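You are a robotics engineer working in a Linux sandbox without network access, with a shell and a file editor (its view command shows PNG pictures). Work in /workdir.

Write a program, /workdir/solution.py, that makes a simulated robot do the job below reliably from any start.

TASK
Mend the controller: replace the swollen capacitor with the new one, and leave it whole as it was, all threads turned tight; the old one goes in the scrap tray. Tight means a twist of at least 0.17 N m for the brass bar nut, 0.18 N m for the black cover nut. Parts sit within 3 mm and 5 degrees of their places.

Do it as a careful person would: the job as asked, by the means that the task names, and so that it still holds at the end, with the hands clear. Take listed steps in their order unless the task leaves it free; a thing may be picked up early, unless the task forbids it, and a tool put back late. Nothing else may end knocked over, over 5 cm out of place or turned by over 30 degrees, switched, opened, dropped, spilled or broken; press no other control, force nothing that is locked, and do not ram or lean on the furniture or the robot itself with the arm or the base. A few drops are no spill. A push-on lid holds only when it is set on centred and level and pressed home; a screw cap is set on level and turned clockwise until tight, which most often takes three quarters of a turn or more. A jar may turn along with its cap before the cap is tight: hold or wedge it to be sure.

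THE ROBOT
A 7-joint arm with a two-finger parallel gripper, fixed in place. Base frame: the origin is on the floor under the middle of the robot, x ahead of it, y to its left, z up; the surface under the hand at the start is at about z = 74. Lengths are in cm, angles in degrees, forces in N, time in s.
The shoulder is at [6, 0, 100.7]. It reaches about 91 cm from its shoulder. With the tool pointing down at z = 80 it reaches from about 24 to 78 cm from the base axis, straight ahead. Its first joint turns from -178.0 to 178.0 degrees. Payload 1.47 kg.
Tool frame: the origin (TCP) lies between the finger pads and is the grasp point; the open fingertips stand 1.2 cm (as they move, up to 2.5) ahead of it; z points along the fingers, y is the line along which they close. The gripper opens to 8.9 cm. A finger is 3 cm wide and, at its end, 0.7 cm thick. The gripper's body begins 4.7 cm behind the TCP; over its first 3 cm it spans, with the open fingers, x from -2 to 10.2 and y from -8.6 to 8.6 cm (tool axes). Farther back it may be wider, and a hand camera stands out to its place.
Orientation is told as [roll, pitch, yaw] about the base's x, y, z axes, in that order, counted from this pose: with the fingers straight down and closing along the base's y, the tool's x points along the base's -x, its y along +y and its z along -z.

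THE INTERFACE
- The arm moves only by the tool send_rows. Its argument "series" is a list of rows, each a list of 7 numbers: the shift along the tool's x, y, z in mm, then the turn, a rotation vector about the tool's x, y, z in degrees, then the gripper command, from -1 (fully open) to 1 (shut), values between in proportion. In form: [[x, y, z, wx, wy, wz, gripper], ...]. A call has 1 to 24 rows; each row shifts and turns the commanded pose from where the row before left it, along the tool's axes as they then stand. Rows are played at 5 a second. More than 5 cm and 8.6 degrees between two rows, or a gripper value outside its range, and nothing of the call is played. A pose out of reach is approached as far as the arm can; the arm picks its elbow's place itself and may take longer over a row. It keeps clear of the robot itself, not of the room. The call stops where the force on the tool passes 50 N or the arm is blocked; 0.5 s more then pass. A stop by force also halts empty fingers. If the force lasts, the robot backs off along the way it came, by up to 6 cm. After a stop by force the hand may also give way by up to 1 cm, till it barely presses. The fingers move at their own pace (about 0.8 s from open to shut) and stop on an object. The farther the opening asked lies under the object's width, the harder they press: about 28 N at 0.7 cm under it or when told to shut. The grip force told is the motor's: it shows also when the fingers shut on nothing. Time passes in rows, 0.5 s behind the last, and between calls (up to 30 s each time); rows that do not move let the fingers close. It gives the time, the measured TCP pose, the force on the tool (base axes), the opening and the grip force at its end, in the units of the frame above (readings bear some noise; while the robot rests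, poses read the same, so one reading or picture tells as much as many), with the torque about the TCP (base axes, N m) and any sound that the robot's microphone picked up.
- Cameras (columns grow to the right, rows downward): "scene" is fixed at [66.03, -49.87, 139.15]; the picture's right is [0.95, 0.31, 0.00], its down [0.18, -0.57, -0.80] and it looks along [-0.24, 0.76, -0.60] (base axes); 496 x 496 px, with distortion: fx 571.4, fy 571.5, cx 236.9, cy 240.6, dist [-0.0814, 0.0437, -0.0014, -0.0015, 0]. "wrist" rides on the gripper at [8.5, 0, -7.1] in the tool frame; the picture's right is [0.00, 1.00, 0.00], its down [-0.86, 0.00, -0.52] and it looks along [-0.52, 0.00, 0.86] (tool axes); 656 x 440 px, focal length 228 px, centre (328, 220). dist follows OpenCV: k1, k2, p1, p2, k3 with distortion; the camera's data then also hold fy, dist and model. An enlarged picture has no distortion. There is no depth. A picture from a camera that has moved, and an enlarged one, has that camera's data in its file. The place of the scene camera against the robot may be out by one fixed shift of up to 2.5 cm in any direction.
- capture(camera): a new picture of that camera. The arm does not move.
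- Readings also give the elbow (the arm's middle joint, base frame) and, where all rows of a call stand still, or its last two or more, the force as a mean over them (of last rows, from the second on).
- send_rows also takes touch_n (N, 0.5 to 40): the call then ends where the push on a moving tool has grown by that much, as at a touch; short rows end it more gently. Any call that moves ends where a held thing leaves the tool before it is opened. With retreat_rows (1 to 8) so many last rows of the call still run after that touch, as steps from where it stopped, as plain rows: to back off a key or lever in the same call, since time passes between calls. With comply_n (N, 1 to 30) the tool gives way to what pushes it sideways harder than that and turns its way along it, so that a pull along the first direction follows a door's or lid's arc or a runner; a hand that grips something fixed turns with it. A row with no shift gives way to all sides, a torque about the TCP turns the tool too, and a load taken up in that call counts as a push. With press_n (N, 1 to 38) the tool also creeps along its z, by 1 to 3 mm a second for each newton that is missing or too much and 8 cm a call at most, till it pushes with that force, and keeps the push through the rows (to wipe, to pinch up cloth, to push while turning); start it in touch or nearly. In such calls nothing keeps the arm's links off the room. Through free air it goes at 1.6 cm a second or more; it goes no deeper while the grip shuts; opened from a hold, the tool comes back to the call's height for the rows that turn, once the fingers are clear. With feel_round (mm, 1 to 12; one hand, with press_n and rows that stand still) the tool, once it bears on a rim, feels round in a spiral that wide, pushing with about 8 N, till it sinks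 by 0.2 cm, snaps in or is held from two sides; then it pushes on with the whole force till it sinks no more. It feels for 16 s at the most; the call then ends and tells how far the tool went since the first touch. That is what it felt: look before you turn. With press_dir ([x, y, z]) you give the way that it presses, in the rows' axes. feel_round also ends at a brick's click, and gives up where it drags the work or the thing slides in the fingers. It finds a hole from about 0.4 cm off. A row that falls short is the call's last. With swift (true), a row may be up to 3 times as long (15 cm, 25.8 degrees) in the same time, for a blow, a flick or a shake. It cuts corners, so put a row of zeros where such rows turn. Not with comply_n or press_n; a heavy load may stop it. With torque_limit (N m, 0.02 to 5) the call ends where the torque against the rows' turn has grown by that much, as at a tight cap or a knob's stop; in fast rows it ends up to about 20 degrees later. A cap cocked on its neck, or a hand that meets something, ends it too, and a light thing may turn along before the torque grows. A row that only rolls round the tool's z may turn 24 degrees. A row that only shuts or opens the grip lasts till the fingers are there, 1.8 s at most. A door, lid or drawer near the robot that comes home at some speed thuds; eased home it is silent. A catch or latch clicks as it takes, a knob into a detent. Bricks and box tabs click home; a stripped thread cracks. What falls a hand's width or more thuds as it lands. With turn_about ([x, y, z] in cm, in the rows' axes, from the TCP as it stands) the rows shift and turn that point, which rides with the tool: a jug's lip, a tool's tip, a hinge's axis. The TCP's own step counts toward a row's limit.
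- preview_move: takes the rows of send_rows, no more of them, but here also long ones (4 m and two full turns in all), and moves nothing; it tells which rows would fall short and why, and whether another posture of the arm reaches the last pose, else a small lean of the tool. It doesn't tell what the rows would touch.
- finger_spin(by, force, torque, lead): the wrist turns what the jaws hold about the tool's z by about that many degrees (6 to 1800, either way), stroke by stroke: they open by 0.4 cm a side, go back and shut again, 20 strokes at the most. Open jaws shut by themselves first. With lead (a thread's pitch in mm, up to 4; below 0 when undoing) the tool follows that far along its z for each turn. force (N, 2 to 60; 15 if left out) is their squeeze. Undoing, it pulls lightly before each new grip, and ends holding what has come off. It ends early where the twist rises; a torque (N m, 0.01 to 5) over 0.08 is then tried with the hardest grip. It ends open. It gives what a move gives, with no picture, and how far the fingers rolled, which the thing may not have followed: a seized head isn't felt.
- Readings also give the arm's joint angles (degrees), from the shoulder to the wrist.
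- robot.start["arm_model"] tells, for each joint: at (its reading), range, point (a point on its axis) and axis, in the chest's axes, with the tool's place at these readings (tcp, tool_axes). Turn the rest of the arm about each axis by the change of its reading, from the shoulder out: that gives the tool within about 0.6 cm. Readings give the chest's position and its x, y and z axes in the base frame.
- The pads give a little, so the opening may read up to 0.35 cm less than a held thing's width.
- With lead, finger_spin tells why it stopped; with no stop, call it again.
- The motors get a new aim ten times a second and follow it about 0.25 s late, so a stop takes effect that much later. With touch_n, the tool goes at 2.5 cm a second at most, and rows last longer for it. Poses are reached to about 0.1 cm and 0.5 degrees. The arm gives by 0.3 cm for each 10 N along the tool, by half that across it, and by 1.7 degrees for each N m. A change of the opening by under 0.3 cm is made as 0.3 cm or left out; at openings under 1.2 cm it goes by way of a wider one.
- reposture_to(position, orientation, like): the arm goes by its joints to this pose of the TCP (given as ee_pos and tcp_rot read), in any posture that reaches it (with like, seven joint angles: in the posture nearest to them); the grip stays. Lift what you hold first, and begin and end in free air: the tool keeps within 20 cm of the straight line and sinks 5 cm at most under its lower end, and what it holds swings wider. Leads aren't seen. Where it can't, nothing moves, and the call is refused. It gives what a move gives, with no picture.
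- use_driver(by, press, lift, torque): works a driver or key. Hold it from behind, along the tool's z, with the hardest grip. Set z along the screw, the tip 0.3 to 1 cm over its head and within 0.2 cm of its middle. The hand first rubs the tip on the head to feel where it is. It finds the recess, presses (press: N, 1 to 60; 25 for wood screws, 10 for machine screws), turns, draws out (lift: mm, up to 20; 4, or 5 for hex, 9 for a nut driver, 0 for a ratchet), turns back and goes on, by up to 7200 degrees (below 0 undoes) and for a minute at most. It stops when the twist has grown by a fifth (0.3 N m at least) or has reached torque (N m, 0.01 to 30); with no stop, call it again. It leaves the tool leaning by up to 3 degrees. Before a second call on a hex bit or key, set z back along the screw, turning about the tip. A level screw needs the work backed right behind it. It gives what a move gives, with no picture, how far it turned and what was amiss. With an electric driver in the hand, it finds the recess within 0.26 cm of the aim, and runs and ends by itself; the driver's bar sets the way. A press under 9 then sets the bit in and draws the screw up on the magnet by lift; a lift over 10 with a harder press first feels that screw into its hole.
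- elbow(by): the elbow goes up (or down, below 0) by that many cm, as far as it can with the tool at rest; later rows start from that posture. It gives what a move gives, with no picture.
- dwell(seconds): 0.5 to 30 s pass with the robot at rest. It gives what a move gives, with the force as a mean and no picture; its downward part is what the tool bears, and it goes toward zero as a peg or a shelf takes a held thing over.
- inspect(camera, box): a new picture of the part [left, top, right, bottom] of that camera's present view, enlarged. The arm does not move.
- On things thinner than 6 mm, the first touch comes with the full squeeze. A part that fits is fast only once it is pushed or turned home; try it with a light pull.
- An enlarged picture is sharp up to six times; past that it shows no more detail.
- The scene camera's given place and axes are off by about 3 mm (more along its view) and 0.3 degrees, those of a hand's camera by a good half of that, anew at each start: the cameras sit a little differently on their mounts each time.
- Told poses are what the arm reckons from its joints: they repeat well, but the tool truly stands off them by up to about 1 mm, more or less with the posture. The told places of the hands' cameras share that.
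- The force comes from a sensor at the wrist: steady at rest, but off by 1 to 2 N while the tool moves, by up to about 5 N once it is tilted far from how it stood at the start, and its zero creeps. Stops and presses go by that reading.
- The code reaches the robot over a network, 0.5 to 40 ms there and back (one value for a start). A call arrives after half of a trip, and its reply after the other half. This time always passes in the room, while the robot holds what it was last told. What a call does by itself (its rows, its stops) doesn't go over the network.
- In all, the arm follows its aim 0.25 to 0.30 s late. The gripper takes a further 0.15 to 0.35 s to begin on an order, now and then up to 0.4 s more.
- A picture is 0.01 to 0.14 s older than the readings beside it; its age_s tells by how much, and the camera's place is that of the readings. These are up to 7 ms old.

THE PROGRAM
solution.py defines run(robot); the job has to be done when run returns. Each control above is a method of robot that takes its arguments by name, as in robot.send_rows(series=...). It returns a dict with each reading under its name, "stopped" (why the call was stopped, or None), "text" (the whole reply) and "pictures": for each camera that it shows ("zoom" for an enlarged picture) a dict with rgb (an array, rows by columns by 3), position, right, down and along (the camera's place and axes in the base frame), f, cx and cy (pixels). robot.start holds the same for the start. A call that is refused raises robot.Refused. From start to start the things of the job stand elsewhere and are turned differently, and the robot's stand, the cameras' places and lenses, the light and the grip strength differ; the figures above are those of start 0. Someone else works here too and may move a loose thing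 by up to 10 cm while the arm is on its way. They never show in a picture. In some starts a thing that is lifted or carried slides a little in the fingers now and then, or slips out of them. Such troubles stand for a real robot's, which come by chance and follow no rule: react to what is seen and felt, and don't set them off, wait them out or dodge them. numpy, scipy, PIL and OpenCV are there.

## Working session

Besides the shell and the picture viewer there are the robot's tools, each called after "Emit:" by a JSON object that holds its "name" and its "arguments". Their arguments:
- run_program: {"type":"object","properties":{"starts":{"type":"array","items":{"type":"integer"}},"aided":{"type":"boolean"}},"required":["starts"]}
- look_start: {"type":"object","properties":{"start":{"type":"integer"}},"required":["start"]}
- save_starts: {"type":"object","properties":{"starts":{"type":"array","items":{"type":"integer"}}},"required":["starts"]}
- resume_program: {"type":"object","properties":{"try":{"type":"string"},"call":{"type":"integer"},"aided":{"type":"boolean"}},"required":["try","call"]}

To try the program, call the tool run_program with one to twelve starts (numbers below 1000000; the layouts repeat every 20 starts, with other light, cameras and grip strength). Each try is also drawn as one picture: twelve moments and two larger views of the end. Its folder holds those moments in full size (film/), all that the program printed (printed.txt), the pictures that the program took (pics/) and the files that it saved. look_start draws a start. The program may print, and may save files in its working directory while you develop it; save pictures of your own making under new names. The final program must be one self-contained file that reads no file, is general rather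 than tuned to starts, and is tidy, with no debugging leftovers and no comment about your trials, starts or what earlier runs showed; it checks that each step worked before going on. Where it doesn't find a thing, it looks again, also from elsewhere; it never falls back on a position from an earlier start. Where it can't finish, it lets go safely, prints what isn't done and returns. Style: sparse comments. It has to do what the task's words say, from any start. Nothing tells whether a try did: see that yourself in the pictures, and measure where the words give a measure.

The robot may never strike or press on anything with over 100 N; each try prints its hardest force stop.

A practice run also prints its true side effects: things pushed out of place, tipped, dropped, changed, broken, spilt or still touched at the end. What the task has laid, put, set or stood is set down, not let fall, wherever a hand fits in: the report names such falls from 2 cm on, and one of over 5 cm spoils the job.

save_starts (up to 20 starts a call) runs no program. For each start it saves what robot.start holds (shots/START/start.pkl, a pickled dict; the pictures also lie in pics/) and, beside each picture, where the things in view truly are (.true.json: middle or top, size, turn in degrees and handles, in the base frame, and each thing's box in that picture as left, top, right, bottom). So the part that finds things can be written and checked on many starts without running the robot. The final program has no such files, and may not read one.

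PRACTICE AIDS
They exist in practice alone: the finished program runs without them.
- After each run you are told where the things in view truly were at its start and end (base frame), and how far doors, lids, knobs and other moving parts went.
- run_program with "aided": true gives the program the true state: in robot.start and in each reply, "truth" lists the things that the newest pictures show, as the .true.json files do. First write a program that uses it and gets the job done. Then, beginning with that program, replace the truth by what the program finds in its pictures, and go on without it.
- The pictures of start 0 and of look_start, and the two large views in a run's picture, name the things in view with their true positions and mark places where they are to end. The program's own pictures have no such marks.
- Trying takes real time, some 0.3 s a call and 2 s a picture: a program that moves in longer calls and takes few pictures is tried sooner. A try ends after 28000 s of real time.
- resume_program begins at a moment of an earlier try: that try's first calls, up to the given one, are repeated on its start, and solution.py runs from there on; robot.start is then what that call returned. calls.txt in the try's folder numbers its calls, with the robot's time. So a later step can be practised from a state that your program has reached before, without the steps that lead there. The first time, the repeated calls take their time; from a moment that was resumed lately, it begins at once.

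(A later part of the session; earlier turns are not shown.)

View /tmp/both.png

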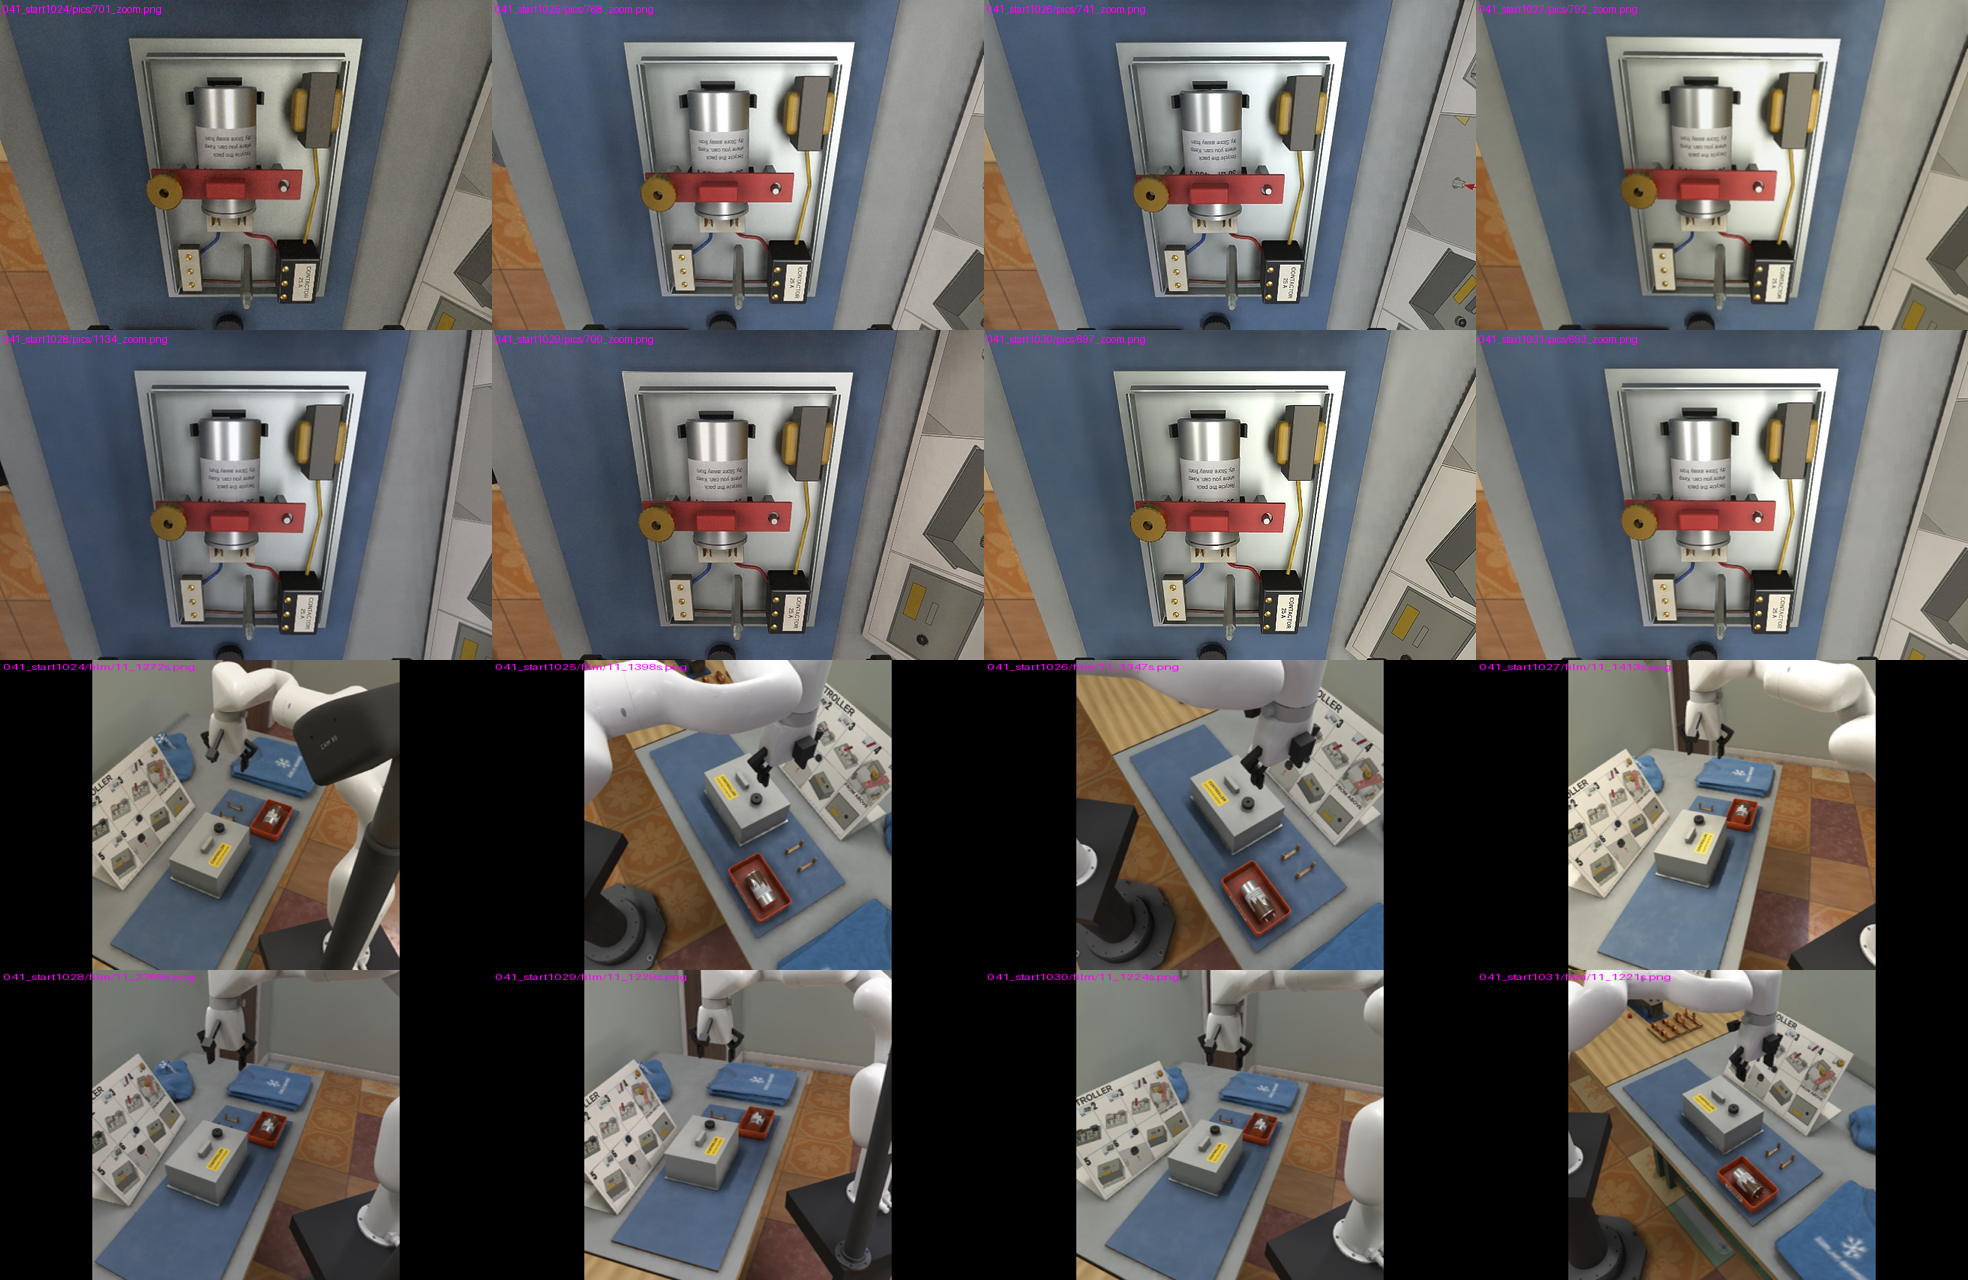

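View /tmp/s1025.png

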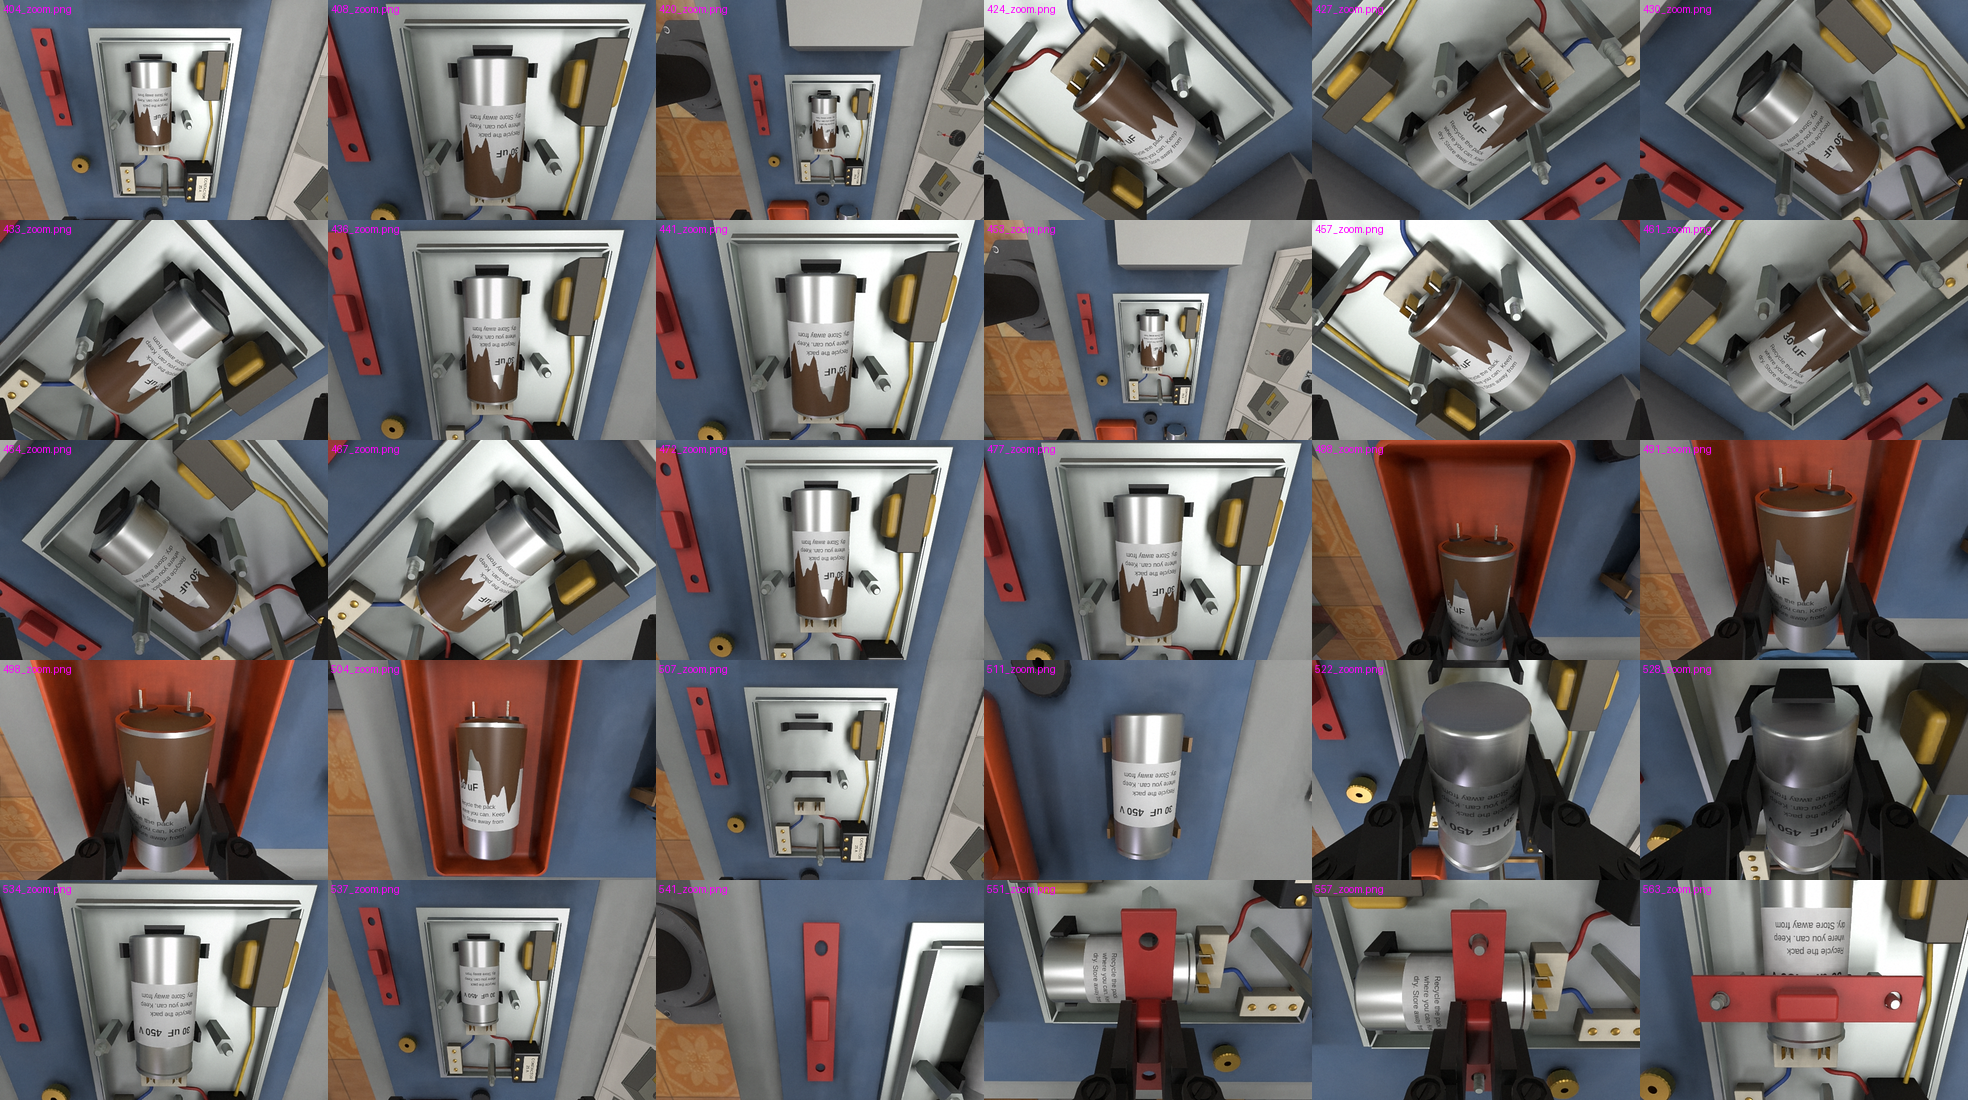

